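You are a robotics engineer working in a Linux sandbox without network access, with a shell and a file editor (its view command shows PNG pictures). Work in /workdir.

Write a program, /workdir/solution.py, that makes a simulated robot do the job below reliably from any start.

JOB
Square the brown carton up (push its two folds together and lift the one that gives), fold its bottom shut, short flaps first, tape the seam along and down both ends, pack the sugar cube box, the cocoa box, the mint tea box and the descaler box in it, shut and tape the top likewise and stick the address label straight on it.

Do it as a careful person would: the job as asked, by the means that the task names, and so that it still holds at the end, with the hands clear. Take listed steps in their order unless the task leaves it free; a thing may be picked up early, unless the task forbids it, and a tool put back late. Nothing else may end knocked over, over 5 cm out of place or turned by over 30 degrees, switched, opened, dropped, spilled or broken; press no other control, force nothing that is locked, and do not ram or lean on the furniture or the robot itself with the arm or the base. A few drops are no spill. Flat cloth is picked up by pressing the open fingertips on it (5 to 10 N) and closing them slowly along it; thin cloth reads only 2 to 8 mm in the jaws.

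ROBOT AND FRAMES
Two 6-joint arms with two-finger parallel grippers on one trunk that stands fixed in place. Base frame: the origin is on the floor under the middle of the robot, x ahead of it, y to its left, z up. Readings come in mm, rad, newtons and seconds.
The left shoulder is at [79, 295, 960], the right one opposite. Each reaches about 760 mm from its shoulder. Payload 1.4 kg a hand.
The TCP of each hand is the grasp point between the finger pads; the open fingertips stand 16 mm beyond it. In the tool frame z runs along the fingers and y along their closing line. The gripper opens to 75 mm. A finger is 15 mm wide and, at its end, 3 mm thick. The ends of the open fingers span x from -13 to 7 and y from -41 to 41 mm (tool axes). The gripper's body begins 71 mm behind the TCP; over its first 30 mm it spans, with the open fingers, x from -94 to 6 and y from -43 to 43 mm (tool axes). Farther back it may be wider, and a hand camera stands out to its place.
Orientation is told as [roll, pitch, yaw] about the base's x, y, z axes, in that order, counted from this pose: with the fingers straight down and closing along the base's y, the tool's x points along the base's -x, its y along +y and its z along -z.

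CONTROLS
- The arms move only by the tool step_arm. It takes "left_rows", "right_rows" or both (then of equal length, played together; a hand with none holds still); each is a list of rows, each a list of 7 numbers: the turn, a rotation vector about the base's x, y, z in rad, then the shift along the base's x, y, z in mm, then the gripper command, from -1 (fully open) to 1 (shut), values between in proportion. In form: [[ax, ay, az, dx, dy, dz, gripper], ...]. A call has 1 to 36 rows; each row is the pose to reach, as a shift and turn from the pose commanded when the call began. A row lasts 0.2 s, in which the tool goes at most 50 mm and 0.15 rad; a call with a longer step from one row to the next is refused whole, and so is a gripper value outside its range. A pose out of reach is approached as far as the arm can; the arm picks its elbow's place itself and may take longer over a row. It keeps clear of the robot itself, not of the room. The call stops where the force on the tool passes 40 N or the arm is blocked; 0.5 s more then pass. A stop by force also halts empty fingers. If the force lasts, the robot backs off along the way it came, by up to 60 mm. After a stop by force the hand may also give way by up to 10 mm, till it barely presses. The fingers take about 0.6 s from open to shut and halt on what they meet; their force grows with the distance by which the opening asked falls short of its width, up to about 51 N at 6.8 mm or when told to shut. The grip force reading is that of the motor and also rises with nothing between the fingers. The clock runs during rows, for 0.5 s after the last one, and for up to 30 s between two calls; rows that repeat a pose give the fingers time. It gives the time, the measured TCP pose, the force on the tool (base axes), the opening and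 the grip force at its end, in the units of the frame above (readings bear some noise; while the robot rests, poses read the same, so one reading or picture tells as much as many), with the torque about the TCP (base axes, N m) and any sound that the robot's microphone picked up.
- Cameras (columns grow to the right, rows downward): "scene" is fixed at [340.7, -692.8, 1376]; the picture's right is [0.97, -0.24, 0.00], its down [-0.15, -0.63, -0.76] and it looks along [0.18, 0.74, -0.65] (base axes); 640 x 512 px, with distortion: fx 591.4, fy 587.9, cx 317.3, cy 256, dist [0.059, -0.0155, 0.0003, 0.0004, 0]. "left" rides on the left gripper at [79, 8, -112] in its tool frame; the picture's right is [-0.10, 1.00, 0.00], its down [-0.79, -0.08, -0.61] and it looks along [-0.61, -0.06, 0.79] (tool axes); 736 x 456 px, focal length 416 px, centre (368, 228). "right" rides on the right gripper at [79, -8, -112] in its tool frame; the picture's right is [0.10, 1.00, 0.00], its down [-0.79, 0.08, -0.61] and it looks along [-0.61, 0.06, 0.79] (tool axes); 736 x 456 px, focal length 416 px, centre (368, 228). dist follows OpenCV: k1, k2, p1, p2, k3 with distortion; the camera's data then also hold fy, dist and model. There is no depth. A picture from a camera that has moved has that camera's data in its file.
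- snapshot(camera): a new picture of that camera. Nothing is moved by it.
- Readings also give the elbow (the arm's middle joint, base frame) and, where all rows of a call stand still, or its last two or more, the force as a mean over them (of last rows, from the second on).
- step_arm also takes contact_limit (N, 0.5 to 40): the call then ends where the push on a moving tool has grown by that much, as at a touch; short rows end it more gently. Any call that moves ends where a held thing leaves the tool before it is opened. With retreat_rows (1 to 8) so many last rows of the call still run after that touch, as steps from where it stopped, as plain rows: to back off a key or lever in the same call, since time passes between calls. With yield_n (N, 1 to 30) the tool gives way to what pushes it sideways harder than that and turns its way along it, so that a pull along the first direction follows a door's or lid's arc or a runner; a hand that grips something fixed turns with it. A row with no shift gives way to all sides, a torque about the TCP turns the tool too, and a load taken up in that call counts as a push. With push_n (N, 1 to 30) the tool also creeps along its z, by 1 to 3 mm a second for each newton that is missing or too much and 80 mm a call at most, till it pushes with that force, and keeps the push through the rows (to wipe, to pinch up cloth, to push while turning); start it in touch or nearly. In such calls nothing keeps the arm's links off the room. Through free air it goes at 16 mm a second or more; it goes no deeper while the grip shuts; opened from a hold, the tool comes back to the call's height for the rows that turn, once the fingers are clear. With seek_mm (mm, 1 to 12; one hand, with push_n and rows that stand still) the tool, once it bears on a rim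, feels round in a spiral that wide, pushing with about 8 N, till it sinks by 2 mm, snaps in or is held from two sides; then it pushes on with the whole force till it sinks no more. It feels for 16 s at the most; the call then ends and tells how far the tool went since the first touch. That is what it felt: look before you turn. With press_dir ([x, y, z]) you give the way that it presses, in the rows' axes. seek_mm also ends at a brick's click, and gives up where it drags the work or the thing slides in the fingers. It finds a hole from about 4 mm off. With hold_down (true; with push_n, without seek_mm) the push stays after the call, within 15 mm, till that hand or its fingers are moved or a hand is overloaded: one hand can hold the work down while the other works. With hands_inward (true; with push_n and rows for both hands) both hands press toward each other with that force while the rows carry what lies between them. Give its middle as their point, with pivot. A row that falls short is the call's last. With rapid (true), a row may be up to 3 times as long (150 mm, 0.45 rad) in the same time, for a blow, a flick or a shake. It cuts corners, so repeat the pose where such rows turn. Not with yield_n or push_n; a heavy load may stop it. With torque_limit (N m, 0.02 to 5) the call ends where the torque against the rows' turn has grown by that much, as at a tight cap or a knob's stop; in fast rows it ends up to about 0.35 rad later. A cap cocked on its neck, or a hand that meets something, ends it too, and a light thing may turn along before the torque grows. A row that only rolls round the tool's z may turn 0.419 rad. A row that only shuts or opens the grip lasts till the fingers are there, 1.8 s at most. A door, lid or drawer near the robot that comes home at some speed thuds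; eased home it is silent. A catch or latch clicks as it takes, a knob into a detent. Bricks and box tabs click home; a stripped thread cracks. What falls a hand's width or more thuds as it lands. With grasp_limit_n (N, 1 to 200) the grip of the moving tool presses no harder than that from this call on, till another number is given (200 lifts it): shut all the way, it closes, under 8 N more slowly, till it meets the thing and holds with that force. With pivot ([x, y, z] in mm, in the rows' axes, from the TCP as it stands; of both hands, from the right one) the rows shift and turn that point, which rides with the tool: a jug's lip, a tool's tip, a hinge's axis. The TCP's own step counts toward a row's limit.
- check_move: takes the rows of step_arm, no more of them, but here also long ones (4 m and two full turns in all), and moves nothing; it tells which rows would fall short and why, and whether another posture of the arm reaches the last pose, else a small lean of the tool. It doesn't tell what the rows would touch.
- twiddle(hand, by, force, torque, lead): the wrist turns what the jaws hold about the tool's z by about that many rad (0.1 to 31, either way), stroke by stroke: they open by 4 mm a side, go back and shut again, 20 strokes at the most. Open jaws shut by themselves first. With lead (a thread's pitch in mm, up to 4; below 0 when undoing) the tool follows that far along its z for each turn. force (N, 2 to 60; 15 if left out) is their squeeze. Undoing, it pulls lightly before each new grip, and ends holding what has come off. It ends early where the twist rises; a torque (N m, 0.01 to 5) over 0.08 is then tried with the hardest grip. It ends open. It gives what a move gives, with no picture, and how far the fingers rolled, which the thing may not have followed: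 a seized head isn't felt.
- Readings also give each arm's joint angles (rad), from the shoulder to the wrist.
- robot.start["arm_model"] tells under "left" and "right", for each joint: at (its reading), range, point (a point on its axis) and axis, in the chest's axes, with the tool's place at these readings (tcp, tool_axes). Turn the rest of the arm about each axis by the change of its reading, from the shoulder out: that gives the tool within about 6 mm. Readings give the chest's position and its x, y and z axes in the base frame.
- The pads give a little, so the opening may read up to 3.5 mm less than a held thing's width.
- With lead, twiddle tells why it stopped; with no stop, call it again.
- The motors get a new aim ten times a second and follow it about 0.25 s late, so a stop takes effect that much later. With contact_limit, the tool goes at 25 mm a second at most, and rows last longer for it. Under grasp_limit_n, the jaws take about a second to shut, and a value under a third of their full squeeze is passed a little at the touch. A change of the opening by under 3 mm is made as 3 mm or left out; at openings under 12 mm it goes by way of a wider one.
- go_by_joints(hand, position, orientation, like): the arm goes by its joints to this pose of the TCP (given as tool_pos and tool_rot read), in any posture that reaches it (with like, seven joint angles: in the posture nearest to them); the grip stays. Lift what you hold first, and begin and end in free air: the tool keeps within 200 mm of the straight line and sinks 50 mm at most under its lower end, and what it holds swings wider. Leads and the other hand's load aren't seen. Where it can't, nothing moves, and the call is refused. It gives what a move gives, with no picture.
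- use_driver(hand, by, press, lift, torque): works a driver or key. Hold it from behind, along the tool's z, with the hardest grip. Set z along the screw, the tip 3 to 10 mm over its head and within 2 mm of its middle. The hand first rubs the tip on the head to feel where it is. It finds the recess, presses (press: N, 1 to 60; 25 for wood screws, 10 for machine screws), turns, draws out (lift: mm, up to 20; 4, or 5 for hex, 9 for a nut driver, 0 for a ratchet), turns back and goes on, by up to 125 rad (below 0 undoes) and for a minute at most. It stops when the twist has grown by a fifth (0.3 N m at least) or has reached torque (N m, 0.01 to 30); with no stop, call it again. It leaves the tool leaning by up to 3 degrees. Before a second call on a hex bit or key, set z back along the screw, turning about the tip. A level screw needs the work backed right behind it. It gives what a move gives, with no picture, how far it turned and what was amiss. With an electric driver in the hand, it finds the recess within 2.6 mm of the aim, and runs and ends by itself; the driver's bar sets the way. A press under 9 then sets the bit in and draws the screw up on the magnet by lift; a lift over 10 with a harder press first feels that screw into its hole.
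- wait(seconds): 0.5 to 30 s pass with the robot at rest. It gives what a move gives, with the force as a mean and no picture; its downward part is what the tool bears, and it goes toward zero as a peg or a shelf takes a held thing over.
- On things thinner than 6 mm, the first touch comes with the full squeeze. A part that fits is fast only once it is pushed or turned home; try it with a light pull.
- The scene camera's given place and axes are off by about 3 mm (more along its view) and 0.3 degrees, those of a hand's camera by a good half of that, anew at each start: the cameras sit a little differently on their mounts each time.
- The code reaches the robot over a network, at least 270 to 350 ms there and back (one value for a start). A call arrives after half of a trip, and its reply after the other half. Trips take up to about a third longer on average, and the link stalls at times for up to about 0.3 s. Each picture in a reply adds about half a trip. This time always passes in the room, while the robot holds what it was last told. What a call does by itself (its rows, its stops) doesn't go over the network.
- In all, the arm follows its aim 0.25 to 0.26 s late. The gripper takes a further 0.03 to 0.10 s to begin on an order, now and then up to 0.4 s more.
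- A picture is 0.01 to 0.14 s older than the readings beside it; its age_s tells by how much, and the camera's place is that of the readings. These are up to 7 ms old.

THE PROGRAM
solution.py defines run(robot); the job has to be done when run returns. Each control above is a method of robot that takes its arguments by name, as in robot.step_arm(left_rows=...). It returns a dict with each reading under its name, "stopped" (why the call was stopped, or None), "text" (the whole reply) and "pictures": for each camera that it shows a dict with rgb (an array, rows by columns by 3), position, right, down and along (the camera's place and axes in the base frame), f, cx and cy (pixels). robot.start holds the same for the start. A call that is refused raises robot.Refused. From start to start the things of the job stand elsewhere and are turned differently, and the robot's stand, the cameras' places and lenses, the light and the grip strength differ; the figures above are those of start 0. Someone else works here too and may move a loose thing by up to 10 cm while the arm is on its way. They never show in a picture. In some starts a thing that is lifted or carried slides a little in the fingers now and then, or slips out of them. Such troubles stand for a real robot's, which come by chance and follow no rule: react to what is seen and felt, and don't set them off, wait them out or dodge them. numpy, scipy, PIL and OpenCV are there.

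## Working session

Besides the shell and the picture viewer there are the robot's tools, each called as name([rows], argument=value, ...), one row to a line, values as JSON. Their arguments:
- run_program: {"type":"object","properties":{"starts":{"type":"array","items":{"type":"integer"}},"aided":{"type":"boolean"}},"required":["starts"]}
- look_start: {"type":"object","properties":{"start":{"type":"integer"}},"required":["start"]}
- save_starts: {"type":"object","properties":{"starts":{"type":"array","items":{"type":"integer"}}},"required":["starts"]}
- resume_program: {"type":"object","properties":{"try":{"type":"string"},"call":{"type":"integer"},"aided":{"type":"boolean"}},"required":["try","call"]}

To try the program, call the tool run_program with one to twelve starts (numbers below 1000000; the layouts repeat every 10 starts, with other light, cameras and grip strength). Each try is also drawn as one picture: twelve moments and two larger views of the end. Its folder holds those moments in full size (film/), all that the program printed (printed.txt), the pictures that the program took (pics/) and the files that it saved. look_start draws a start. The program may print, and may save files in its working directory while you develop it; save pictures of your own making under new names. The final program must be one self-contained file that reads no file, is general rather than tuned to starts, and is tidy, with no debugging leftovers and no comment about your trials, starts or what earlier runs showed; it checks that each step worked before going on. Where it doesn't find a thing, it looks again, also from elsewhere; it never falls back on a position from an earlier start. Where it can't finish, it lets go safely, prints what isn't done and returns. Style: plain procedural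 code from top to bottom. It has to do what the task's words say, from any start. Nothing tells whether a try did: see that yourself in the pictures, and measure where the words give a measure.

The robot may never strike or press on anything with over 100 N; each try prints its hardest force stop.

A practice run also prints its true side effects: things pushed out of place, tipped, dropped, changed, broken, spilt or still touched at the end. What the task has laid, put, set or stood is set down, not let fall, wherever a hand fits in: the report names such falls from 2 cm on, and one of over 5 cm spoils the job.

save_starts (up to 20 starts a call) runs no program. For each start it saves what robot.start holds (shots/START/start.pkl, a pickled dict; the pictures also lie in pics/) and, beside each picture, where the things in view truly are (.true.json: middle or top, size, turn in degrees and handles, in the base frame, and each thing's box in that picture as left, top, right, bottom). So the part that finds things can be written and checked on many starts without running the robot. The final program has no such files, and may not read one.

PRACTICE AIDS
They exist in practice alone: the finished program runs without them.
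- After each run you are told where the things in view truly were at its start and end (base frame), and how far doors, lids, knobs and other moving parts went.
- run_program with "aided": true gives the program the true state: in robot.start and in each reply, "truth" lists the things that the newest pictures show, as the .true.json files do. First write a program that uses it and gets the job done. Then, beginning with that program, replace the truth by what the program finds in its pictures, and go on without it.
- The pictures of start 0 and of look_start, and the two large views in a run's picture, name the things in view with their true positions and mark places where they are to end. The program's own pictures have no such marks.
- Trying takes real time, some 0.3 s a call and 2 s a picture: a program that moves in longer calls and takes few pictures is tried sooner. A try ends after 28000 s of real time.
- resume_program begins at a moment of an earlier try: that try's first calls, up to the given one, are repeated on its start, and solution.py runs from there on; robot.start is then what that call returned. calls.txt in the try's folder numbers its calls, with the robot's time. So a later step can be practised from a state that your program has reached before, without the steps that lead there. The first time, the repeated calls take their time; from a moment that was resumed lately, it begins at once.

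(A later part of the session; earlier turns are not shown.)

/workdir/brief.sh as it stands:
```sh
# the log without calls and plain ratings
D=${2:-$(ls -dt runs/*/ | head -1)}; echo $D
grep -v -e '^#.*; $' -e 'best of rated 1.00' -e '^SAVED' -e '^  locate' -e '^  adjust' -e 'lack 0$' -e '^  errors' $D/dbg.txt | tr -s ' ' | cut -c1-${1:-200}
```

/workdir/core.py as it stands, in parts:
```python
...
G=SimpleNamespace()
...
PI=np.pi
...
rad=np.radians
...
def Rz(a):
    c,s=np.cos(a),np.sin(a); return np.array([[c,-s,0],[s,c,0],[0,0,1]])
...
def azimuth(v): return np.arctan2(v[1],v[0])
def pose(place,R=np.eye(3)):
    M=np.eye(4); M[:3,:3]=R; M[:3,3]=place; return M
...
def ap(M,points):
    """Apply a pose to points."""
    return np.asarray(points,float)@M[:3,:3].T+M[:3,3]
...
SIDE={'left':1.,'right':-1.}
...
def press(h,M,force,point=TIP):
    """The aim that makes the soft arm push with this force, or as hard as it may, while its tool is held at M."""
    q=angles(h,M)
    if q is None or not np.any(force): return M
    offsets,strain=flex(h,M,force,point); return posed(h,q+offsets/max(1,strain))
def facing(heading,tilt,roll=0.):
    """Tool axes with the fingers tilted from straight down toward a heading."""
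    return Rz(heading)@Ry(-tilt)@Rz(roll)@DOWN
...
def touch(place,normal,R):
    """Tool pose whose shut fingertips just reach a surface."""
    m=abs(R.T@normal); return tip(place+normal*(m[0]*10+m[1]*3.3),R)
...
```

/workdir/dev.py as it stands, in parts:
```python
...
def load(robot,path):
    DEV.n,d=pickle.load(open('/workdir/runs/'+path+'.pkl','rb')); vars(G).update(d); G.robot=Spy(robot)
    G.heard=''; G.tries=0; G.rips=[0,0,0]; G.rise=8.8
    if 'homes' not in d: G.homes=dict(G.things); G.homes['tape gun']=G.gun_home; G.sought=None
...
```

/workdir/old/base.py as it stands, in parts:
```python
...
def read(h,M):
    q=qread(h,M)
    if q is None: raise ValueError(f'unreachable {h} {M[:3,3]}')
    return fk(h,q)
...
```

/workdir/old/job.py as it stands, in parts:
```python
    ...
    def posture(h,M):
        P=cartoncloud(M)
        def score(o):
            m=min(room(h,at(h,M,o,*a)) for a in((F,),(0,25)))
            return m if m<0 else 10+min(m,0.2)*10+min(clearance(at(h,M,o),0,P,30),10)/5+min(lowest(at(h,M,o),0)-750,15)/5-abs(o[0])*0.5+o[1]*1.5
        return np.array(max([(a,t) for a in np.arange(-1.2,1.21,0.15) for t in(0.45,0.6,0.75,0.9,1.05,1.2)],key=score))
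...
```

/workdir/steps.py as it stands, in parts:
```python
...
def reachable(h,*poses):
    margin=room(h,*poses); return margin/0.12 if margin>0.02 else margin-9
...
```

```bash
cd /workdir; sh brief.sh 220 runs/154_start91 | grep -v fold_lean | awk '/== 9 /{f=1} f' | tail -40; sed -n 160,272p steps.py
```

```text
 best of rated -9.03 @2 shove_postures.<locals>.on_the_way
 route left 1 15 lack 0 
TROUBLE a pose is out of reach of the right arm [('tumble', 963), ('station', 940), ('slide', 932), ('shove', 908), ('travel', 296)]
 carton ['scene'] [ 0. -0.] [0. 0.] seen 1.00 agree 0.91 doubt 0.3 cover 52679
 carton ['scene'] [ -2.1 -33.4] [30.2 0. ] seen 1.00 agree 0.91 doubt 0.3 cover 52679
 carton ['scene'] [ -4.2 -66.7] [60.4 0. ] seen 1.00 agree 0.91 doubt 0.3 cover 52679
 SEE carton [496. -97. 877.] 150 sk 87 [90 90 90 90 0 0 0 0]
 SEE label [644. 287. 825.] 2 err [-2. 4.8 0. ] 1.3
 SEE descaler box [546. 336. 765.] -4 err [-2.9 2.6 0. ] -0.1
 SEE mint tea box [539. 227. 770.] 28 err [-0.7 2.5 0. ] 0.3
 SEE cocoa box [393. 320. 770.] 11 err [-1.7 1.9 0. ] -0.1
 SEE sugar cube box [402. 218. 768.] 156 err [-2. 0.5 0. ] 0.8
 best of rated -9.03 @2 shove_postures.<locals>.on_the_way
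 route left 1 6 lack 0 
TROUBLE a pose is out of reach of the right arm [('tumble', 963), ('station', 940), ('slide', 932), ('shove', 908), ('travel', 296)]
 carton ['scene'] [ 0. -0.1] [-0. 0.] seen 1.00 agree 0.90 doubt 0.3 cover 52679
 carton ['scene'] [ -2.1 -33.4] [30.2 0. ] seen 1.00 agree 0.91 doubt 0.3 cover 52640
 carton ['scene'] [ -4.2 -66.8] [60.4 0. ] seen 1.00 agree 0.90 doubt 0.3 cover 52637
 SEE carton [496. -97. 877.] 150 sk 87 [90 90 90 90 0 0 0 0]
 SEE label [644. 287. 825.] 2 err [-2. 4.8 0. ] 1.3
 SEE descaler box [546. 336. 765.] -4 err [-2.9 2.5 0. ] -0.1
 SEE mint tea box [539. 227. 770.] 28 err [-0.7 2.4 0. ] 0.2
 SEE cocoa box [393. 320. 770.] 11 err [-1.6 1.9 0. ] -0.1
 SEE sugar cube box [394. 242. 768.] -115 err [-19.9 18.6 0. ] 89.9
 best of rated -9.02 @2 shove_postures.<locals>.on_the_way
 route left 1 24 lack 0 
TROUBLE a pose is out of reach of the right arm [('tumble', 963), ('station', 940), ('slide', 932), ('shove', 908), ('travel', 296)]
 carton ['scene'] [-0. -0.] [-0. 0.] seen 1.00 agree 0.91 doubt 0.3 cover 52705
 carton ['scene'] [ -2.2 -33.4] [30.1 0. ] seen 1.00 agree 0.91 doubt 0.3 cover 52726
 carton ['scene'] [ -4.3 -66.8] [60.3 0. ] seen 1.00 agree 0.91 doubt 0.3 cover 52726
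 SEE carton [496. -97. 877.] 150 sk 87 [90 90 90 90 0 0 0 0]
 SEE label [644. 287. 825.] 2 err [-2. 4.8 0. ] 1.3
 SEE descaler box [546. 336. 765.] -4 err [-2.9 2.5 0. ] -0.1
 SEE mint tea box [539. 227. 770.] 28 err [-0.7 2.4 0. ] -0.0
 SEE cocoa box [393. 320. 770.] 11 err [-1.7 2. 0. ] -0.3
 SEE sugar cube box [394. 243. 768.] -115 err [-20.1 18.8 0. ] -89.9
 best of rated -9.01 @2 shove_postures.<locals>.on_the_way
 route left 1 15 lack 2 
TROUBLE a pose is out of reach of the right arm [('tumble', 963), ('station', 940), ('slide', 932), ('shove', 908), ('travel', 296)]
== END 15:42:48
    require(G.carton.skew>OPENED,'the carton stays flat')
def overbend():
    """Pin the carton by a flap and hold it bent well past square, so that it springs back to square."""
    if G.carton.skew<OPENED: open_folds()
    C,skew=G.carton.frame,G.carton.skew
    if skew>rad(83): return
    expect(carton(C,PI/2,np.zeros(8))); skews=np.linspace(skew,rad(142 if skew<rad(60) else 148),10)
    lean=best(np.arange(0.1,0.9,0.05),lambda lean: (reachable('right',bend_pose(C,a,lean)) for a in skews))
    first=shift(bend_pose(C,skew,lean),C[:3,0]*15); pins=[pin_pose(C,*at) for at in((-165,55),(-135,14),(-112,8),(-112,3))]
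    travel({'left':0,'right':0},left=pins[0],right=shift(first,EZ*60)); confirm_carton()
    move(12,left=pins[1],right=first); settle('left'); move(6,left=pins[2:]); move(12,hold=2,left=press('left',pins[3],-EZ*9))
    way=[bend_pose(C,a,lean,min(4,(a-skew)*5)) for a in skews]
    move(10,hold=1,right=way[:5]); move(10,hold=2,right=way[5:]); wait(20)
    back=[bend_pose(C,a,lean) for a in np.linspace(skews[-1],rad(70),7)]
    move(12,right=back+[shift(back[-1],C[:3,0]*20+EZ*60)]); move(12,left=pins[2::-1])
    review(*G.outcomes,G.carton); require(abs(G.carton.skew-PI/2)<rad(8) or G.carton.skew>PI/2,'the carton is not square')

#### Moving the carton
def shove_point(h):
    """Where a hand presses on its end wall. The left one rides up and would shear the lying carton, so it starts lower."""
    return np.array([0,SIDE[h]*108,8-6*SIDE[h] if middle()[2,3]>TABLE+65 else 28])
def shove_pose(h,M,posture,force=0.,off=0.):
    normal=M[:3,1]*SIDE[h]; R=facing(azimuth(-normal)+posture[0],posture[1])
    return press(h,touch(ap(M,shove_point(h))+normal*off,normal,R),-normal*force)
def shove_postures(h,M,N):
    """Heading and tilt with which a hand presses on an end wall of the carton, at M and at N. Its fingertips only grip aslant."""
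    points=surroundings(); walls=ap(inv(middle()),cloud(panels(G.carton),10)); walls=walls[norm(walls-shove_point(h),axis=1)>30]
    def ratings(A,posture):
        yield (abs(posture[0])-0.5)/0.2
        yield from fitness(h,0,[shove_pose(h,A,posture,off=off) for off in(25,0)],points); yield reachable(h,shove_pose(h,A,posture,7))
        yield hand_gaps(inv(A)@shove_pose(h,A,posture),0,walls).min()/6
    options=[np.array(posture) for posture in product(np.outer([1,-1],np.arange(0.6,1.3,0.1)).ravel()*SIDE[h],np.arange(0.45,1.2,0.12))]
    def liking(posture): return abs(posture[0])/2-posture[1]-np.sign(posture[0])*SIDE[h]
    last=best(sorted(options,key=liking),lambda posture: ratings(N,posture))
    def on_the_way(first): return(rating for t in(0,0.25,0.5,0.75) for rating in ratings(blend(M,N,t),first*(1-t)+last*t))
    return best(sorted(options,key=liking),on_the_way),last
def shove(M,N):
    """Slide the carton between the two hands."""
    ends={h:shove_postures(h,M,N) for h in SIDE}
    def both(*stages): return {h:[shove_pose(h,blend(M,N,t),ends[h][0]*(1-t)+ends[h][1]*t,*how) for t,*how in stages] for h in SIDE}
    travel({'left':0,'right':0},**{h:way[0] for h,way in both((0,0,25)).items()}); confirm_carton()
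    move(12,**both((0,0,8))); settle('left','right'); move(5,hold=1,**both((0,),(0,7)))
    move(8,hold=1,**both(*[(t,7) for t in np.linspace(0.1,1,10)])); move(8,**both((1,),(1,0,25)))
def drag(M,N):
    """Slide the open carton by its near long flap."""
    def at(A,R,back=0.): return A@pose([-76.6,0,100],R)@pose([0,0,-back])
    points=surroundings(); walls=cloud(np.delete(panels(G.carton),4+upper_flaps(G.carton)[0],0))
    postures=[('left',facing(-PI/2,tilt)) for tilt in(0.8,0.7,0.6,0.9)]+[('right',facing(s*PI/2,tilt)) for tilt in(0.1,0.3,-0.2,0.5,-0.4) for s in(1,-1)]
    def ratings(posture):
        h,R=posture; yield from fitness(h,50,(at(A,R,back) for A in(N,M) for back in(70,0)),points); yield hand_gaps(at(M,R),50,walls).min()/8
    h,R=best(sorted(postures,key=lambda posture: posture[0],reverse=bool(G.tries%2)),ratings); log('  drag',h)
    park(OTHER[h]); travel({h:50},**{h:at(M,R,70)}); confirm_carton()
    move(12,**{h:at(M,R,58)}); settle(h); move(10,**{h:at(M,R)}); settle(h); pinch_card(h)
    pull=unit(N[:3,3]-M[:3,3]+1e-6)*(3.2-0.65*len(set(BOXES)&set(G.things)))
    move(6,0.04,1,**{h:[press(h,at(blend(M,N,t),R),pull) for t in np.linspace(0.1,1,10)]}); move(6,hold=1,**{h:at(N,R)})
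    grip(h,30); move(12,**{h:at(N,R,70)})
def slide(N,slack=1.):
    """Slide the carton to a place."""
    for within in np.array([1,1.3,1.6])*slack:
        M=middle(); N=shift(N,EZ*(M[2,3]-N[2,3]))
        if alike(M,N,12*within,0.09*within): return
        expect(placed(blend(M,N,0.5)),placed(N))
        if G.carton.skew<OPENED: log('  skid',M[:2,3],N[:2,3],np.degrees([azimuth(M[:3,1]),azimuth(N[:3,1])])); skid(M,N)
        elif M[2,3]<TABLE+65 and abs(G.carton.flaps[upper_flaps(G.carton)[0]])<0.25: drag(M,N)
        else: shove(M,N)
        review(placed(N))
    require(alike(middle(),N,25,0.17),'the carton does not slide to its place')
def station(options,ratings):
    """Slide the carton to the best of these places, unless it will do where it is."""
    present=min(ratings(middle()))
    if present>0.7: return
    place=best(options,ratings)
    if min(ratings(place))>present+0.15: slide(place)
    if min(ratings(middle()))<min(0,min(ratings(place))-0.3): slide(place,0.4)
# Where the hands clamp the end walls: to turn the carton on to its flaps, and to lay it down again.
GRAB={False:(-22,46),True:(-62,15)}
def clamp_pose(h,M,turned,grab,out=0.,force=0.):
    """An open hand flat on an end wall of the carton, which has been turned over by so much."""
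    s=SIDE[h]; angle=rad(100); lean=np.arcsin(min(np.sin(rad(24)),0.215/-np.cos(angle+turned)))
    R=M[:3,:3]@Ry(angle-PI)@Rx(-s*(PI/2-lean))@Rz(s*PI/2)@DOWN
    return press(h,tip(ap(M,[grab[0],s*(108+out),grab[1]]),R,NAIL),-M[:3,1]*s*force)
def tumble_way(M,N):
    """The carton's frames and turns as it is lifted at M, turned a quarter away from the robot, and set down at N."""
    way=[]
    for t in np.linspace(0,1,21):
        A=blend(M,N@pose([0,0,0],Ry(PI/2)),t); A[2,3]=TABLE+24+(M[2,3]-TABLE)*np.cos(t*PI/2)+(N[2,3]-TABLE)*np.sin(t*PI/2); way.append((A,t*PI/2))
    return way+[(shift(way[-1][0],-EZ*26),PI/2)]
def tumble(to_lie):
    """Turn the carton over by a quarter between the hands: from lying on to its top flaps, or from there to lying."""
    if lying(G.carton)==to_lie: return
    grab=GRAB[to_lie]; points=surroundings()
    def holdable(M):
        yield from spaced(panels(placed(M)),points,6)
        for h in SIDE: yield from fitness(h,36,[clamp_pose(h,M,0,grab,20),clamp_pose(h,M,0,grab,0,9)],points)
        yield 1-max(0,abs(azimuth(M[:3,0]))-0.4)*3
    station(places(500,-30,middle()[2,3],[90]),holdable)
    if G.carton.skew<rad(70): overbend()
    M=middle()
    def ratings(N):
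        end=N@pose([0,0,0],Ry(PI/2)); yield from spaced(panels(placed(end)),points)
        for h in SIDE: yield from fitness(h,36,[clamp_pose(h,end,PI/2,grab,14)],points)
        for h in SIDE: yield from fitness(h,36,(clamp_pose(h,*at,grab,0,9) for at in tumble_way(M,N)[:2:-3]),points)
    way=tumble_way(M,best(places(*((480,-20,828) if to_lie else(435,-20,877)),[90]),ratings)); expect(placed(shift(way[-1][0],EZ*2)))
    def both(way,*how): return {h:[clamp_pose(h,*at,grab,*how) for at in way] for h in SIDE}
    travel({'left':36,'right':36},**{h:clamp_pose(h,M,0,grab,20) for h in SIDE}); confirm_carton()
    move(15,**both([(M,0)],8)); settle('left','right'); move(4,**both([(M,0)])); move(8,hold=2,**both([(M,0)],0,9))
    span=norm(ap(here('left'),NAIL)-ap(here('right'),NAIL)); log('  clamp',span); require(abs(span-216)<22,'the hands do not hold the carton')
    move(10,**both(way[:-1],0,9)); move(4,hold=2,**both(way[-1:],0,9)); move(8,**both(way[-1:])); move(8,**both([way[-1],way[-2]],14))
    review(*G.outcomes,G.carton); require(lying(G.carton)==to_lie,'the carton has not turned over')
def stand_pose(M,N,t,back=0.):
    """The left hand on the upper long flap of the carton, on its way from lying at M to standing at N."""
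    A=blend(M,N@pose([0,0,0],Ry(PI/2)),t); A[2,3]=TABLE+53.7*np.sin(t*PI/2)+78.2*np.cos(t*PI/2)
    return A@pose([-114,-20,76.6],facing(-0.58,PI/2,-PI/2))@pose([0,0,-back])
```

```bash
cd /workdir; sh brief.sh 200 runs/154_start91 | grep -v fold_lean | awk '/== 4 /{f=1} f' | grep -v -e "SEE .* box" -e "SEE label" | head -90; grep -n "def place_for_taping" -A32 steps.py
```

```text
== 4 turn the bottom up 35s 15:35:12
 route left 1 16 lack 0 
 carton ['scene'] [0.6 8.4] [0.5 0.1] seen 0.50 agree 0.77 doubt 0.6 cover 52768
 SEE carton [482. -17. 828.] 86 sk 90 [0 0 0 0 0 0 0 0] err [-1.2 6.4 -0.5] 0.4 true sk 92 [0 0 0 0 0 0 0 0] tilt 0
 carton ['scene'] [0.6 8.4] [0.5 0.1] seen 0.50 agree 0.77 doubt 0.6 cover 52768
 SEE carton [482. -17. 828.] 86 sk 90 [0 0 0 0 0 0 0 0] err [-1.2 6.4 -0.5] 0.4 true sk 92 [0 0 0 0 0 0 0 0] tilt 0
TROUBLE the carton is not where it was [('tumble', 972), ('confirm_carton', 624)]
 carton ['scene'] [-0. 0.] [0. 0.] seen 1.00 agree 0.68 doubt 0.3 cover 69177
 carton ['scene'] [ 38.8 -100.7] [43. 1.7 5.2 6.7 -1. 1.8] seen 1.00 agree 0.37 doubt 1.6 cover 51601
 SEE carton [481. -25. 828.] 85 sk 90 [0 0 0 0 0 0 0 0]
 route left 1 14 lack 1 
 carton ['scene'] [0.7 8.5] [0.5 0.1] seen 0.51 agree 0.73 doubt 0.6 cover 53474
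 SEE carton [482. -17. 828.] 86 sk 90 [0 0 0 0 0 0 0 0] err [-1.2 6.5 -0.5] 0.5 true sk 92 [0 0 0 0 0 0 0 0] tilt 0
 carton ['scene'] [0.7 8.5] [0.5 0.1] seen 0.51 agree 0.73 doubt 0.6 cover 53474
 SEE carton [482. -17. 828.] 86 sk 90 [0 0 0 0 0 0 0 0] err [-1.2 6.5 -0.5] 0.5 true sk 92 [0 0 0 0 0 0 0 0] tilt 0
 clamp 210.63847925026016
 carton ['scene'] [ 1.8 -2.7] [-0.4 -0.7 -0.3 0.8 3. -1.7] seen 1.00 agree 0.92 doubt 0.6 cover 59258
 carton ['scene'] [-4.5 16.9] [ 6.7 21.9] seen 1.00 agree 0.38 doubt 0.4 cover 30920
 SEE carton [437. -9. 877.] 90 sk 89 [ 0 -2 1 3 0 0 0 0]
== 5 fold the short bottom flaps 45s 15:36:12
 postures left [array([1.3, 1.1]), array([1.3, 1.1]), array([1.3, 0.9]), array([1.3, 0.8]), array([1.3, 0.2])]
 postures right [array([1.3, 1.1]), array([1.3, 1.1]), array([1.3, 0.9]), array([1.3, 0.8]), array([1.3, 0.2])]
 carton ['scene'] [-7.8 -4.2] [ 4.8 -0. 0. 0.4 0. 0. ] seen 0.24 agree 0.80 doubt 1.1 cover 9582
 SEE carton [429. -13. 877.] 94 sk 89 [ 0 -2 1 3 0 0 0 0] err [-10.5 -3.9 0.7] 5.2 true sk 89 [0 0 0 0 0 0 0 0] tilt 0
 carton ['scene'] [-7.8 -4.2] [ 4.8 -0. 0. 0.4 0. 0. ] seen 0.24 agree 0.80 doubt 1.1 cover 9582
 SEE carton [429. -13. 877.] 94 sk 89 [ 0 -2 1 3 0 0 0 0] err [-10.5 -3.9 0.7] 5.2 true sk 89 [0 0 0 0 0 0 0 0] tilt 0
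#154 t=448 
 short [array([-4.9, 84.2, -1.2]), array([ -2. , -83.9, 3.4])]
 carton ['scene'] [-2.7 -5.6] [ 0.7 -0.1 -0.3 0.8 3.2 3.3] seen 1.00 agree 0.75 doubt 0.6 cover 47104
 SEE carton [434. -14. 877.] 90 sk 89 [-1 98 2 97 0 0 0 0]
== 6 fold the far long flap 48s 15:36:57
 best of rated 0.43 @7 shove_postures.<locals>.<lambda>
 best of rated 0.71 @28 shove_postures.<locals>.on_the_way
 carton ['scene'] [0.4 0. ] [-0. 0. -0.2 0. 0. 0. ] seen 0.56 agree 0.77 doubt 0.4 cover 26525
 SEE carton [434. -14. 877.] 90 sk 89 [-1 98 2 97 0 0 0 0] err [-2. 0.6 0.6] 0.1 true sk 89 [ 0 98 0 100 0 0 0 0] tilt 0
 carton ['scene'] [0.4 0. ] [-0. 0. -0.2 0. 0. 0. ] seen 0.56 agree 0.77 doubt 0.4 cover 26525
 SEE carton [434. -14. 877.] 90 sk 89 [-1 98 2 97 0 0 0 0] err [-2. 0.6 0.6] 0.1 true sk 89 [ 0 98 0 100 0 0 0 0] tilt 0
 route left 1 21 lack 0 
 carton ['scene'] [-0.7 -4. ] [-0.3 -2.2 -1. 0.1 -0.1 1.7] seen 1.00 agree 0.99 doubt 0.4 cover 75757
 SEE carton [492. -91. 877.] 145 sk 87 [-2 99 2 97 0 0 0 0]
 carton ['scene'] [-0. 0.] [-0. -0. -0.1 -0.1 -0.1 0. ] seen 1.00 agree 0.98 doubt 0.3 cover 67166
 SEE carton [492. -91. 877.] 145 sk 87 [-2 99 2 97 0 0 0 0] err [-1.8 1.1 0.7] 0.5 true sk 87 [ 0 98 0 100 0 0 1 0] tilt 0
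#182 t=534 
 carton ['scene'] [-3.6 -5.1] [-0.3 0.7 0.4 -0.1 -0.2 -1.7] seen 1.00 agree 0.96 doubt 0.3 cover 58150
 SEE carton [487. -95. 877.] 144 sk 88 [-1 98 43 97 0 0 0 0]
== 7 fold the near long flap 55s 15:37:50
 route left 1 21 lack 0 
 carton ['scene'] [-0. 0.] [ 0. 0. -0. 0.1 -0.1 -1.7] seen 1.00 agree 0.96 doubt 0.3 cover 57640
 SEE carton [487. -95. 877.] 144 sk 88 [-1 96 43 97 0 0 0 0] err [-2. 0.5 0.7] 0.2 true sk 88 [ 0 98 43 99 0 0 0 0] tilt 0
#194 t=574 
 route left 1 7 lack 0 
 carton ['scene'] [-2.9 -2.8] [ 0.3 -0.8 0.3 0.2 -0. 0. ] seen 1.00 agree 0.98 doubt 0.3 cover 57557
 SEE carton [485. -99. 877.] 145 sk 87 [43 98 43 97 0 0 0 0]
== 8 turn the tape gun 60s 15:38:19
 carry 0 [ 0.6 0. -0.8]
 SEE tape gun [ 636. -389. 779.] -5 err [3. 7. 0.] 0.1
 route right 1 5 lack 0 
== 9 tape the seam 61s 15:38:40
 best of rated 0.60 @7 shove_postures.<locals>.<lambda>
 best of rated 0.60 @7 shove_postures.<locals>.on_the_way
 route left 1 14 lack 0 
 route right 1 3 lack 0 
 carton ['scene'] [ 0.7 -0.1] [ 0. 0. 0. -0.1 -3.4 0. ] seen 0.36 agree 0.89 doubt 0.5 cover 9443
 SEE carton [486. -99. 877.] 145 sk 87 [43 98 43 94 0 0 0 0] err [-0.9 1. 0.6] 0.5 true sk 87 [43 98 43 99 1 0 0 0] tilt 0
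 route left 1 21 lack 0 
 carton ['scene'] [ 1.7 -3.1] [ 1.8 0. 0.3 -0.1 -1.8 0. ] seen 1.00 agree 0.95 doubt 0.4 cover 56080
 SEE carton [492. -88. 877.] 147 sk 87 [44 98 43 95 0 0 0 0]
 SEE tape gun [ 645. -305. 779.] 52 err [7.2 0.5 0. ] 0.5
 route right 2 25 lack 0 
 route left 1 4 lack 0 
 gun aside 4 score 12.5
 carton ['scene'] [0.3 0. ] [-0. -0. 0. 0. 0. 0.] seen 0.38 agree 1.00 doubt 0.4 cover 21092
 SEE carton [492. -88. 877.] 147 sk 87 [44 98 43 95 0 0 0 0] err [-1.5 1.4 0.5] 0.5 true sk 87 [43 98 43 99 1 0 0 0] tilt 0
 carton ['scene'] [-1.6 0.3] [ 0. -0.1] seen 0.33 agree 0.97 doubt 0.5 cover 20678
 straddle 0.44812653221749343 44.133223355425265
#261 t=724 R [ 621.3 -160.7 1069.3] e=[ 23.5 -22.2 20.2] F=[ 5.8 -3. -2.9] w=21.8; ['heard: rip']
 roll [ -1.8 -112.6 3. ] 1
 touch [ -1.8 -112.6 3. ]
#262 t=727 R [ 623.4 -159.2 1101.9] e=[ 24.4 -21.7 15. ] F=[ 4.4 -3.6 -7. ] w=21.8; ['heard: rip']
 roll [ -1.1 -110.7 36.2] 2
#263 t=729 R [ 619.3 -157.8 1108.1] e=[ 19. -18.6 11.7] F=[11.5 -3.3 -2.6] w=21.8; ['heard: rip']
 roll [ 1.5 -111.8 41.2] 1
 roll [ 0.7 -112.9 43.7] 0
 roll [ -0.7 -112.3 51. ] 1
 roll [ -0.2 -108.8 58.5] 1
#267 t=734 R [ 601.4 -141.6 1130.3] e=[ 3.8 -3.2 19.3] F=[ 3.2 0.2 -2.9] w=21.8; ['heard: rip']
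 roll [ 0.6 -74. 66.7] 1
 roll [ -2.8 -63.9 65.1] 2
#269 t=739 R [ 559.3 -118.7 1132.4] e=[ 0.8 -0.1 56.6] F=[ 4.7 -1.3 3.4] w=21.8; ['heard: rip']
 roll [ 1.1 -43.4 64.9] 2
429:def place_for_taping():
430-    """Bring the carton to where the long flaps can be rolled down and the seam taped."""
431-    points=surroundings(); others=surroundings('tape gun'); on_flaps=middle()[2,3]>TABLE+100
432-    def ratings(M):
433-        yield reachable('right',roller_pose(M,TAPE_GRASP,121,1,WALL_LEAN,(-5,0)))*3
434-        yield reachable('left',steady_pose(M,58,12)); yield (gun_gap(steady_pose(M,58),[gun_pose(M,y,58,GUN_LEAN) for y in(92,123)])-12-4*G.tries)/24
435-        if on_flaps: yield max(reachable('right',shove_pose('right',M,(-1.2,tilt),7),shove_pose('right',M,(-1.2,tilt),0,25)) for tilt in(0.7,0.9,1.15))
436-        guns=[gun_pose(M,*at) for at in((-150,16,0),(-119,6,0),(-100,64,0),(92,64,GUN_LEAN),(121,1,GUN_LEAN),(139,1,rad(30)))]
437-        yield from fitness('right',22,[P@TAPE_GRASP for P in guns]+[keep_pose(M,90)],others)
438-        yield from fitness('left',40,[steady_pose(M,52),aside_pose(M),straddle_pose(M,45,118),straddle_pose(M,45,52,13)],points)
439-        yield from fitness('left',40,(roll_pose(M,side,a,back) for side in(1,-1) for a,back in((0,50),(0,0),(rad(78),0),(rad(47),60))),points)
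440-        yield from spaced(panels(placed(M)),points); yield from spaced([part for P in guns for part in ap(P,GUN_SOLIDS)],others,12)
441-    station(places(505,-100,middle()[2,3],[145,140,135,150,130]),ratings)
442-def sight_gun():
443-    """The grasp by which the right hand truly holds the gun, from where the left camera sees the tape over its roller."""
444-    grasp=G.held['right'].grasp; p=snap('left'); p['open']=arm_shadow(p,'left',joints('left'))==0; p=without(p,panels(G.carton))
445-    across=np.arange(-60,61); pixels=project(p,ap(here('right')@inv(grasp),[[(x,-10,z) for z in across] for x in range(-60,1,4)]))
446-    profile=(lookup(p['open'],pixels)*(lookup(coloured(p,'tape'),pixels)-0.5)).mean(0); score=np.convolve(profile,np.ones(49),'same')
447-    aside=across[score.argmax()]; log('  gun aside',aside,'score %.1f'%score.max())
448-    require(score.max()>5 and abs(aside-4)<22,'the tape gun has slid in the fingers'); return shift(grasp,-EZ*aside)
449-def straddle(M):
450-    """Hold both long flaps down with the left hand, one under each finger."""
451-    settle('left'); move(10,left=straddle_pose(M,45,100)); settle('left')
452-    for z,force,opening in((88,1,72),(78,4,64),(68,7,54),(60,9,45),(54,11,38),(52,13,34)): move(8,openings={'left':opening},left=straddle_pose(M,45,z,force))
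453-    see_carton(G.outcomes[0],retreat=False); x,_,z=ap(inv(middle())@here('left'),NAIL); log('  straddle',x,z)
454-    require(abs(x)<17 and z<60,'the fingers do not hold both long flaps down')
455-def run_gun():
456-    """Hold the long flaps down, run the gun up one end, along the seam and down the other end, and cut."""
457-    M=middle(); grasp=G.held['right'].grasp; push=5; down=8; tail=6; line=steer=0.
458-    def roller(*at): return roller_pose(shift(M,M[:3,0]*(line+steer)),grasp,*at)
459-    def found(): return ap(inv(M)@here('right'),inv(grasp)[:3,3])
460-    def roll(stride,*stages):
461-        """Take the roller through these stages, steer it back toward its line, and tell where it has got to."""
```

```bash
cd /workdir; sh brief.sh 200 runs/154_start91 | grep -v fold_lean | awk '/== 9 /{f=1} f' | grep -v -e "SEE .* box" -e "SEE label" -e "^ roll" -e "^#" | sed -n 14,40p; for d in runs/15[0-4]_start*; do grep -q "^== 10" $d/dbg.txt && { echo -n "$d "; awk '/^== 10 /{f=1} /^== 11 /{f=0} f' $d/dbg.txt | grep -e "best of.*shove" -e "SEE carton" | head -3 | tr -s ' ' | cut -c1-50 | tr '\n' '|'; echo; }; done; sed -n 1,40p steps.py
```

```text
 gun aside 4 score 12.5
 carton ['scene'] [0.3 0. ] [-0. -0. 0. 0. 0. 0.] seen 0.38 agree 1.00 doubt 0.4 cover 21092
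 SEE carton [492. -88. 877.] 147 sk 87 [44 98 43 95 0 0 0 0] err [-1.5 1.4 0.5] 0.5 true sk 87 [43 98 43 99 1 0 0 0] tilt 0
 carton ['scene'] [-1.6 0.3] [ 0. -0.1] seen 0.33 agree 0.97 doubt 0.5 cover 20678
 straddle 0.44812653221749343 44.133223355425265
 touch [ -1.8 -112.6 3. ]
 route left 2 8 lack 0 
 far
 down 114.60434891028927 0.46783379020801874
 sounds [' rip rip rip', ' rip rip rip, rip rip, rip rip rip rip', ' rip, rip rip ']
 route right 3 149 lack 2 
 carton ['scene'] [ 3.7 -8.4] [ 3.6 -0.3] seen 1.00 agree 0.92 doubt 0.3 cover 53481
 SEE carton [496. -97. 877.] 150 sk 87 [90 90 90 90 0 0 0 0]
 seam [1. 1. 1. 1. 1. 1. 1. 1. 1. 1. 1. 1. 1.]
== 10 lay the carton down 80s 15:41:34
 best of rated -9.03 @2 shove_postures.<locals>.on_the_way
 route left 1 15 lack 0 
TROUBLE a pose is out of reach of the right arm [('tumble', 963), ('station', 940), ('slide', 932), ('shove', 908), ('travel', 296)]
 carton ['scene'] [ 0. -0.] [-0. 0.] seen 1.00 agree 0.91 doubt 0.3 cover 52635
 carton ['scene'] [ -2.1 -33.4] [30.2 0. ] seen 1.00 agree 0.91 doubt 0.3 cover 52635
 carton ['scene'] [ -4.3 -66.8] [60.4 0. ] seen 1.00 agree 0.91 doubt 0.3 cover 52635
 SEE carton [496. -97. 877.] 150 sk 87 [90 90 90 90 0 0 0 0]
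 best of rated -9.03 @2 shove_postures.<locals>.on_the_way
 route left 1 15 lack 0 
TROUBLE a pose is out of reach of the right arm [('tumble', 963), ('station', 940), ('slide', 932), ('shove', 908), ('travel', 296)]
 carton ['scene'] [ 0. -0.] [0. 0.] seen 1.00 agree 0.91 doubt 0.3 cover 52679
 carton ['scene'] [ -2.1 -33.4] [30.2 0. ] seen 1.00 agree 0.91 doubt 0.3 cover 52679
runs/150_start70  best of rated 1.00 @1 shove_postures.<locals>.<la| best of rated 1.00 @1 shove_postures.<locals>.on_| best of rated 1.00 @1 shove_postures.<locals>.<la|
runs/150_start71  best of rated 1.00 @1 shove_postures.<locals>.<la| best of rated 1.00 @1 shove_postures.<locals>.on_| best of rated 1.00 @1 shove_postures.<locals>.<la|
runs/150_start72  best of rated 1.00 @1 shove_postures.<locals>.<la| best of rated 1.00 @1 shove_postures.<locals>.on_| best of rated 1.00 @1 shove_postures.<locals>.<la|
runs/150_start73  best of rated 1.00 @1 shove_postures.<locals>.<la| best of rated 1.00 @1 shove_postures.<locals>.on_| best of rated 1.00 @1 shove_postures.<locals>.<la|
runs/150_start75  best of rated 1.00 @1 shove_postures.<locals>.<la| best of rated 1.00 @1 shove_postures.<locals>.on_| best of rated 1.00 @1 shove_postures.<locals>.<la|
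runs/150_start76  best of rated 1.00 @1 shove_postures.<locals>.<la| best of rated 1.00 @1 shove_postures.<locals>.on_| best of rated 1.00 @1 shove_postures.<locals>.<la|
runs/150_start78  best of rated 1.00 @1 shove_postures.<locals>.<la| best of rated 1.00 @1 shove_postures.<locals>.on_| best of rated 1.00 @1 shove_postures.<locals>.<la|
runs/150_start79  best of rated 1.00 @1 shove_postures.<locals>.<la| best of rated 1.00 @1 shove_postures.<locals>.on_| best of rated 1.00 @1 shove_postures.<locals>.<la|
runs/153_start80  best of rated 1.00 @1 shove_postures.<locals>.<la| best of rated 1.00 @1 shove_postures.<locals>.on_| best of rated 1.00 @1 shove_postures.<locals>.<la|
runs/153_start81  best of rated 1.00 @1 shove_postures.<locals>.<la| best of rated 1.00 @1 shove_postures.<locals>.on_| best of rated 1.00 @1 shove_postures.<locals>.<la|
runs/153_start82  best of rated 1.00 @1 shove_postures.<locals>.<la| best of rated 1.00 @1 shove_postures.<locals>.on_| best of rated 1.00 @1 shove_postures.<locals>.<la|
runs/153_start83  best of rated 1.00 @1 shove_postures.<locals>.<la| best of rated 1.00 @1 shove_postures.<locals>.on_| best of rated 1.00 @1 shove_postures.<locals>.<la|
runs/153_start84  best of rated 1.00 @1 shove_postures.<locals>.<la| best of rated 1.00 @1 shove_postures.<locals>.on_| best of rated 1.00 @1 shove_postures.<locals>.<la|
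runs/153_start85  best of rated 1.00 @1 shove_postures.<locals>.<la| best of rated 1.00 @1 shove_postures.<locals>.on_| best of rated 1.00 @1 shove_postures.<locals>.<la|
runs/153_start86  best of rated 1.00 @1 shove_postures.<locals>.<la| best of rated 1.00 @1 shove_postures.<locals>.on_| best of rated 1.00 @1 shove_postures.<locals>.<la|
runs/153_start87  best of rated 1.00 @1 shove_postures.<locals>.<la| best of rated 1.00 @1 shove_postures.<locals>.on_| best of rated 1.00 @1 shove_postures.<locals>.<la|
runs/153_start88  best of rated 1.00 @1 shove_postures.<locals>.<la| best of rated 1.00 @1 shove_postures.<locals>.on_| best of rated 1.00 @1 shove_postures.<locals>.<la|
runs/153_start89  best of rated 1.00 @1 shove_postures.<locals>.<la| best of rated 1.00 @1 shove_postures.<locals>.on_| best of rated 1.00 @1 shove_postures.<locals>.<la|
runs/154_start91  best of rated 1.00 @1 shove_postures.<locals>.<la| best of rated 1.00 @1 shove_postures.<locals>.on_| best of rated 1.00 @1 shove_postures.<locals>.<la|
runs/154_start92  best of rated 1.00 @1 shove_postures.<locals>.<la| best of rated 1.00 @1 shove_postures.<locals>.on_| best of rated 1.00 @1 shove_postures.<locals>.<la|
runs/154_start93  best of rated 1.00 @1 shove_postures.<locals>.<la| best of rated 1.00 @1 shove_postures.<locals>.on_| best of rated 1.00 @1 shove_postures.<locals>.<la|
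runs/154_start94  best of rated 1.00 @1 shove_postures.<locals>.<la| best of rated 1.00 @1 shove_postures.<locals>.on_| best of rated 1.00 @1 shove_postures.<locals>.<la|
runs/154_start95  best of rated 1.00 @1 shove_postures.<locals>.<la| best of rated 1.00 @1 shove_postures.<locals>.on_| best of rated 1.00 @1 shove_postures.<locals>.<la|
runs/154_start96  best of rated 1.00 @1 shove_postures.<locals>.<la| best of rated 1.00 @1 shove_postures.<locals>.on_| best of rated 1.00 @1 shove_postures.<locals>.<la|
runs/154_start97  best of rated 1.00 @1 shove_postures.<locals>.<la| best of rated 1.00 @1 shove_postures.<locals>.on_| best of rated 1.00 @1 shove_postures.<locals>.<la|
runs/154_start98  best of rated 1.00 @1 shove_postures.<locals>.<la| best of rated 1.00 @1 shove_postures.<locals>.on_| best of rated 1.00 @1 shove_postures.<locals>.<la|
runs/154_start99  best of rated 1.00 @1 shove_postures.<locals>.<la| best of rated 1.00 @1 shove_postures.<locals>.on_| best of rated 1.00 @1 shove_postures.<locals>.<la|

#### Choosing places and postures
def best(options,ratings):
    """The first of the options whose ratings all reach 1, or else the one whose worst rating is highest."""
    top,choice=-np.inf,None
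    for option in options:
        worst=1.; DEV.k=0
        for rating in ratings(option):
            DEV.k+=1
            if rating<worst: DEV.w=DEV.k
            worst=min(worst,rating)
            if worst<top+0.04: break
        else: top,choice=worst,option; DEV.at=vars(DEV).get('w')
        if top>0.95: break
    log('  best of rated %.2f'%top,'@%s'%DEV.at,ratings.__qualname__)
    return choice
def surroundings(*spared):
    """Points of all the things but the carton."""
    return cloud([part for name in G.things if name not in spared for part in solids(name)],15)
def reachable(h,*poses):
    margin=room(h,*poses); return margin/0.12 if margin>0.02 else margin-9
def fitness(h,w,poses,points):
    """Ratings of how far a hand in these poses is within reach, and how far from the points and the table."""
    for M in poses:
        yield reachable(h,M); yield min(hand_gaps(M,w,points).min(),hand_height(M,w)+4)/12
def spaced(slabs,points,gap=15): return(slab_gap(points,[s])/gap for s in slabs)
def places(x,y,z,headings):
    """Frames for the carton's middle round a place, the nearest first; the headings of its length are in degrees."""
    grid=product(range(-75,76,15),range(-90,91,15),range(len(headings)))
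    for dx,dy,k in sorted(grid,key=lambda at: np.hypot(at[0],at[1])+12*at[2]):
        if x+dx>G.table_front+60: yield pose([x+dx,y+dy,z],Rz(rad(headings[k]-90)))
def ways(stages):
    """Each hand's list of poses, from stages that each give the poses of both."""
    stages=list(stages); return {h:[stage[h] for stage in stages] for h in SIDE}
def expect(*states):
    """Note what may become of the carton in this step."""
    G.outcomes=list(states)
def hold(h,name,grasp,balls):
    """Note that a hand has a thing, with this pose in the thing's frame."""
    G.held[h]=SimpleNamespace(name=name,grasp=grasp,source=G.things.pop(name)); G.load[h]=np.c_[ap(inv(grasp),balls[:,:3]),balls[:,3]]; G.sought=None
```

```bash
cd /workdir; grep -n "^def " core.py | cut -c1-140; grep -n "def best" -A22 core.py; grep -n "def room" -A14 core.py; grep -n "def fitness" -A8 core.py
```

```text
20:def require(condition,complaint):
30:def rot(v): return cv2.Rodrigues(np.asarray(v,float))[0]
31:def rotvec(R): return Rotation.from_matrix(R).as_rotvec()
32:def Rx(a):
34:def Ry(a):
36:def Rz(a):
38:def unit(v): return np.asarray(v,float)/norm(v)
39:def azimuth(v): return np.arctan2(v[1],v[0])
40:def pose(place,R=np.eye(3)):
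42:def inv(M): return pose(-M[:3,:3].T@M[:3,3],M[:3,:3].T)
43:def ap(M,points):
46:def shift(M,d): return pose(M[:3,3]+d,M[:3,:3])
47:def nudge(x):
50:def slid(M,dx,dy,turn=0.,about=(0,0,0)):
53:def blend(A,B,t): return pose(A[:3,3]+(B[:3,3]-A[:3,3])*t,rot(rotvec(B[:3,:3]@A[:3,:3].T)*t)@A[:3,:3])
54:def apart(A,B):
57:def alike(A,B,distance,angle): return all(np.less(apart(A,B),(distance,angle)))
58:def slab(corner,a,b,c): return corner+CORNERS@np.array([a,b,c])
59:def block(low,high): return low+CORNERS*np.subtract(high,low)
60:def cloud(slabs,step=12.):
68:def slab_gap(points,slabs):
91:def shoulder(h): return np.array([60,300*SIDE[h],960.])
92:def chain(h,q):
99:def forward(h,q): return chain(h,q)[0]
100:def inverse(h,M):
110:def posed(h,q,errors=None):
114:def angles(h,M):
118:def room(h,*poses):
127:def toward(h,M,d):
130:def jacobian(h,q,point):
134:def flex(h,M,force,point):
138:def press(h,M,force,point=TIP):
143:def facing(heading,tilt,roll=0.):
146:def tip(place,R,point=TIP):
149:def touch(place,normal,R):
152:def reading(h): return pose(G.last[h+'_tool_pos'],Rotation.from_euler('xyz',G.last[h+'_tool_rot']).as_matrix()@DOWN)
153:def joints(h): return np.delete(G.last[h+'_joint angles'],2)
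154:def here(h): return posed(h,joints(h))
155:def width(h): return G.last[h+'_gripper_width']
158:def forget_aim(h):
161:def command(h,M):
167:def steps(A,B,stride,turn): return max(1,int(np.ceil(max(np.divide(apart(A,B),(stride,turn))))))
168:def play(paths,openings={},**options):
186:def listen():
189:def anchor(h):
195:def move(stride,turn=None,hold=0,openings={},**goals):
203:def miss(h,point=TIP):
206:def settle(*hands,within=1.5,point=TIP):
215:def grip(h,opening,**options):
218:def wait(seconds): G.last=G.robot.wait(seconds=seconds)
223:def hand_parts(w):
230:def hand_planes(w): return [np.unique(ConvexHull(part).equations.round(4),axis=0) for part in hand_parts(w)]
231:def hand_gaps(M,w,points):
236:def hand_height(M,w):
239:def carried(h,M): return np.c_[ap(M,G.load[h][:,:3]),G.load[h][:,3]]
240:def links(h,q):
244:def balls_gap(a,b): return (cdist(a[:,:3],b[:,:3])-a[:,3:]-b[:,3]).min()
245:def arm_balls(h,q,w):
248:def obstacles():
253:def clearances(h,q,w,things):
260:def route(h,goal,w):
293:def travel(openings={},**goals):
306:def park(*hands): travel(**{h:posed(h,G.park[h]) for h in hands or SIDE if abs(G.q[h]-G.park[h]).max()>0.01})
118:def room(h,*poses):
119-    """How far the joints stay from their limits, and the wrist and its camera from the trunk, in these poses; below zero out of reach."""
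120-    least=9.
121-    for M in poses:
122-        q=angles(h,M)
123-        if q is None: return -1.
124-        centres=abs(ap(M,[[80,0,-114],[-44,0,-166]])); trunk=norm(np.maximum(centres-TRUNK[:,None],0),axis=2)-[28,41]
125-        least=min(least,(q-LIMITS[:,0]).min(),(LIMITS[:,1]-q).min(),trunk.min()/100)
126-    return least
127-def toward(h,M,d):
128-    """M shifted by d, or by as much of that as the arm can reach."""
129-    return next((shift(M,d*t) for t in np.linspace(1,0.1,10) if room(h,shift(M,d*t))>0.03),M)
130-def jacobian(h,q,point):
131-    """Metres that a point of the tool goes for each rad of each joint."""
132-    moved=np.array([ap(forward(h,q+d),point) for d in np.eye(6)*1e-5])
```

```bash
cd /workdir; cp core.py sight.py steps.py main.py bak/; cat > t25.py <<'E'
exec(open('an.py').read())
VERB=False
DEV.n,s=pickle.load(open('runs/154_start91/st_10.pkl','rb')); vars(G).update(s); G.tries=0
def sp(h,M,wall,posture,force=0.,off=0.):
    A=M@pose([0,0,0],Rz(wall)); normal=A[:3,1]*SIDE[h]; R=facing(azimuth(-normal)+posture[0],posture[1])
    return press(h,touch(ap(A,[0,SIDE[h]*(78 if wall else 108),8])+normal*off,normal,R),-normal*force)
opts=[np.array(p) for p in product(np.outer([1,-1],np.arange(0.6,1.3,0.1)).ravel(),np.arange(0.45,1.2,0.12))]
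def top(h,M,wall): return max(min(reachable(h,sp(h,M,wall,p,7),sp(h,M,wall,p,0,25)),9) for p in opts)
for x,y in((496,-97),(460,-100),(530,-100),(500,-140),(500,-50),(540,-50)):
    print(x,y)
    for wall in(0,-PI/2):
        print('  ',round(wall,1),[ '%d: %.1f/%.1f'%(a,top('left',M,wall),top('right',M,wall)) for a in(125,135,145,150,155,165,180) for M in[pose([x,y,877],Rz(rad(a-90)))]])
E
time python3 t25.py
```

```text
Traceback (most recent call last):
  File "/workdir/t25.py", line 3, in <module>
    DEV.n,s=pickle.load(open('runs/154_start91/st_10.pkl','rb')); vars(G).update(s); G.tries=0
                        ~~~~^^^^^^^^^^^^^^^^^^^^^^^^^^^^^^^^^^^
FileNotFoundError: [Errno 2] No such file or directory: 'runs/154_start91/st_10.pkl'

real	0m0.972s
user	0m0.930s
sys	0m0.127s
```

```bash
cd /workdir; ls runs/154_start91; grep SAVED runs/154_start91/dbg.txt | tail -4; sed -i 's/st_10/st_9/' t25.py; time python3 t25.py; cat dev.py exp_std.py
```

```text
calls.txt
dbg.txt
film
film.png
log.pkl
pics
printed.txt
solution.py
st_0.pkl
st_1.pkl
st_2.pkl
st_3.pkl
st_4.pkl
st_5.pkl
st_6.pkl
st_7.pkl
st_8.pkl
st_9.pkl
SAVED 6 call 187
SAVED 7 call 199
SAVED 8 call 218
SAVED 9 call 310
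496 -97
   0 ['125: 9.0/6.5', '135: 8.3/5.1', '145: 9.0/3.3', '150: 9.0/0.7', '155: 9.0/-10.0', '165: 9.0/-10.0', '180: 9.0/-10.0']
   -1.6 ['125: 5.1/8.3', '135: 6.6/8.6', '145: 8.1/8.7', '150: 8.8/8.9', '155: 9.0/9.0', '165: 9.0/9.0', '180: 9.0/9.0']
460 -100
   0 ['125: 8.1/7.0', '135: 8.6/5.9', '145: 9.0/4.6', '150: 9.0/3.5', '155: 9.0/1.4', '165: 9.0/-10.0', '180: 8.8/-10.0']
   -1.6 ['125: 6.0/7.8', '135: 7.1/8.0', '145: 8.8/8.2', '150: 9.0/8.1', '155: 9.0/8.1', '165: 9.0/8.6', '180: 9.0/9.0']
530 -100
   0 ['125: 9.0/5.7', '135: 9.0/4.1', '145: 9.0/-9.1', '150: 9.0/-10.0', '155: 9.0/-10.0', '165: 9.0/-10.0', '180: 9.0/-10.0']
   -1.6 ['125: 4.3/8.9', '135: 5.9/9.0', '145: 7.6/9.0', '150: 8.3/9.0', '155: 9.0/9.0', '165: 9.0/9.0', '180: 9.0/9.0']
500 -140
   0 ['125: 9.0/6.1', '135: 8.7/4.7', '145: 9.0/2.2', '150: 9.0/-10.0', '155: 9.0/-10.0', '165: 9.0/-10.0', '180: 9.0/-10.0']
   -1.6 ['125: 4.9/8.2', '135: 6.8/8.3', '145: 8.3/8.5', '150: 9.0/8.6', '155: 9.0/8.9', '165: 9.0/9.0', '180: 9.0/9.0']
500 -50
   0 ['125: 9.0/6.9', '135: 8.9/5.3', '145: 8.9/3.8', '150: 9.0/2.2', '155: 9.0/-10.0', '165: 9.0/-10.0', '180: 9.0/-10.0']
   -1.6 ['125: 4.6/8.7', '135: 6.3/8.9', '145: 7.8/9.0', '150: 8.6/9.0', '155: 9.0/9.0', '165: 9.0/9.0', '180: 9.0/9.0']
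540 -50
   0 ['125: 9.0/6.1', '135: 9.0/4.5', '145: 9.0/0.3', '150: 9.0/-10.0', '155: 9.0/-10.0', '165: 9.0/-10.0', '180: 9.0/-10.0']
   -1.6 ['125: 3.7/9.0', '135: 5.5/9.0', '145: 7.2/9.0', '150: 8.0/9.0', '155: 8.6/9.0', '165: 9.0/9.0', '180: 9.0/9.0']

import pickle,os,time,traceback
np.set_printoptions(precision=1,suppress=True,linewidth=220)
LOGF=[]; PICS=[]; DEV=SimpleNamespace(n=0,truth={},stage='',sup={})
def log(*a):
    if not LOGF: LOGF.append(open('dbg.txt','w'))
    print(*a,file=LOGF[0],flush=True)
class Spy:
    def __init__(s,r): s.r=r; s.start=r.start; s.Refused=getattr(r,'Refused',KeyError)
    def __getattr__(s,name):
        def call(**k):
            DEV.n+=1; r=getattr(s.r,name)(**k)
            if name=='snapshot': DEV.truth={t['name']:t for t in r.get('truth',[])}; return r
            extra=[l for l in r['text'].split('\n') if not l.startswith(('left_','right_','chest','clock','left joints','right joints'))]
            hs=[h for h in SIDE if h+'_rows' in k or k.get('hand')==h]; old=G.last; G.last=r
            log(f'#{DEV.n} t={r["clock"]:.0f}',*[f'{h[0].upper()} {here(h)[:3,3]} e={miss(h)} F={np.array(r.get(h+"_mean force",r[h+"_wrist_force"]))} w={width(h)};' for h in hs],extra or '')
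            G.last=old; return r
        return call
def keep_picture(p):
    if 'keep' in vars(DEV): PICS.append(dict(n=DEV.n,stage=DEV.stage,p={k:v for k,v in p.items() if k!='open'},open=np.packbits(p['open']),truth=DEV.truth,G=pickle.dumps({k:v for k,v in vars(G).items() if k not in('robot','drawings')})))
def dump(): pickle.dump(PICS,open('log.pkl','wb'))
def save(name):
    pickle.dump((DEV.n,{k:v for k,v in vars(G).items() if k!='robot'}),open(f'st_{name}.pkl','wb')); log('SAVED',name,'call',DEV.n)
def load(robot,path):
    DEV.n,d=pickle.load(open('/workdir/runs/'+path+'.pkl','rb')); vars(G).update(d); G.robot=Spy(robot)
    G.heard=''; G.tries=0; G.rips=[0,0,0]; G.rise=8.8
    if 'homes' not in d: G.homes=dict(G.things); G.homes['tape gun']=G.gun_home; G.sought=None
def true_carton(truth,c):
    t={k.replace('brown carton','').strip():v for k,v in truth.items() if k.startswith('brown carton')}; skew=c.skew; fl=c.flaps.copy()
    for n in ('left wall','right wall'):
        if n in t: skew=rad(t[n]['now'])
    if 'back wall' in t: skew=PI-rad(t['back wall']['now'])
    keys=['','right wall','back wall','left wall']+[f'{n} {e} flap' for e in('bottom','top') for n in('front','right','back','left')]
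    for i,k in enumerate(keys[4:]):
        if k in t: fl[i]=rad(t[k]['now'])
    P=panels(carton(np.eye(4),skew,fl)).mean(1); idx=[i for i,k in enumerate(keys) if k in t]
    if len(idx)<3: return None
    A=P[idx]; B=np.array([t[keys[i]]['centre'] for i in idx]); R,_=Rotation.align_vectors(B-B.mean(0),A-A.mean(0))
    return carton(pose(B.mean(0)-R.apply(A.mean(0)),R.as_matrix()),skew,fl)
def true_thing(truth,name):
    t=truth.get({'tape gun':'red tape gun','label':'address label'}.get(name,name))
    if t is None: return None
    M=pose(t['centre'],Rz(rad(t['yaw'])))
    return M@pose([141.5,-51,0]) if name=='tape gun' else M@pose([0,0,0],Rz(PI/2)) if name=='label' else M
def compare(*a):
    try: compare_(*a)
    except Exception as e: log('  compare failed',e)
def compare_(name,c=None):
    d=np.degrees
    if name=='carton':
        c=c or G.carton; t=true_carton(DEV.truth,c); M=middle(c); out=['  SEE carton',M[:3,3].round(),round(d(azimuth(M[:3,1]))),'sk',round(d(c.skew)),d(c.flaps).round().astype(int)]
        if t: N=middle(t); out+=['err',M[:3,3]-N[:3,3],round(d(azimuth(M[:3,1])-azimuth(N[:3,1])),1),'true sk',round(d(t.skew)),d(t.flaps).round().astype(int),'tilt',round(d(apart(pose([0,0,0],inv(N)[:3,:3]@t.frame[:3,:3]),pose([0,0,0],inv(M)[:3,:3]@c.frame[:3,:3]))[1]))]
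        return log(*out)
    M=G.things[name]; N=true_thing(DEV.truth,name)
    log('  SEE',name,M[:3,3].round(),round(d(azimuth(M[:3,0]))),*([] if N is None else ['err',(inv(N)@M)[:3,3],round((d(azimuth((inv(N)@M)[:3,0]))+90)%180-90,1)]))
def worst_lack(h,way,w,things,given,ends):
    out=[]
    for n,q in enumerate(np.concatenate([np.linspace(a,b,20) for a,b in zip(way,way[1:])])):
        c=clearances(h,q,w,things); d=np.minimum(28,np.min([gaps+50*abs(q-end).max() for gaps,end in zip(given,ends)],0))-3-c; out.append((d.max(),n,d.argmax(),c[d.argmax()]))
    d,n,k,c=max(out); return '' if d<5 else f"({(list(G.things)+['trunk']+['carton']*bool(G.carton)+['table','arm'])[k]} gap {c:.0f} at {n/20:.1f})"
import glob
CASES={'110_start4*/st_1':2}; LAST=99; RETRY=1
def run(robot):
    DEV.keep=1; first=0; last=LAST
    try:
        if robot.start['clock']>5:
            found={p[14:-4]:v for k,v in CASES.items() for p in glob.glob('/workdir/runs/'+k+'.pkl')}
            def unlike(k):
                r=pickle.load(open('/workdir/runs/'+k+'.pkl','rb'))[1]['last']
                return abs(r['clock']-robot.start['clock'])/3+sum(norm(np.subtract(r[h+'_tool_pos'],robot.start[h+'_tool_pos'])) for h in SIDE)
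            case=min(found,key=unlike); load(robot,case); log('CASE',case,unlike(case)); first=int(case.split('_')[-1])+1; last=found[case]; hook(case)
        else: begin(Spy(robot))
        for i,(name,step,*args) in list(enumerate(JOB))[first:last+1]:
            DEV.stage=i; log('==',i,name,'%.0fs'%time.process_time(),time.strftime('%H:%M:%S'))
            if not RETRY: step(*args)
            elif not attempt(name,step,args): attempt('free the hands',free_hands,()); break
            save(str(i))
        log('== END',time.strftime('%H:%M:%S'))
    except Exception: log(traceback.format_exc(limit=-4))
    dump()
def hook(case): pass
real	0m12.182s
user	0m12.172s
sys	0m0.103s
```

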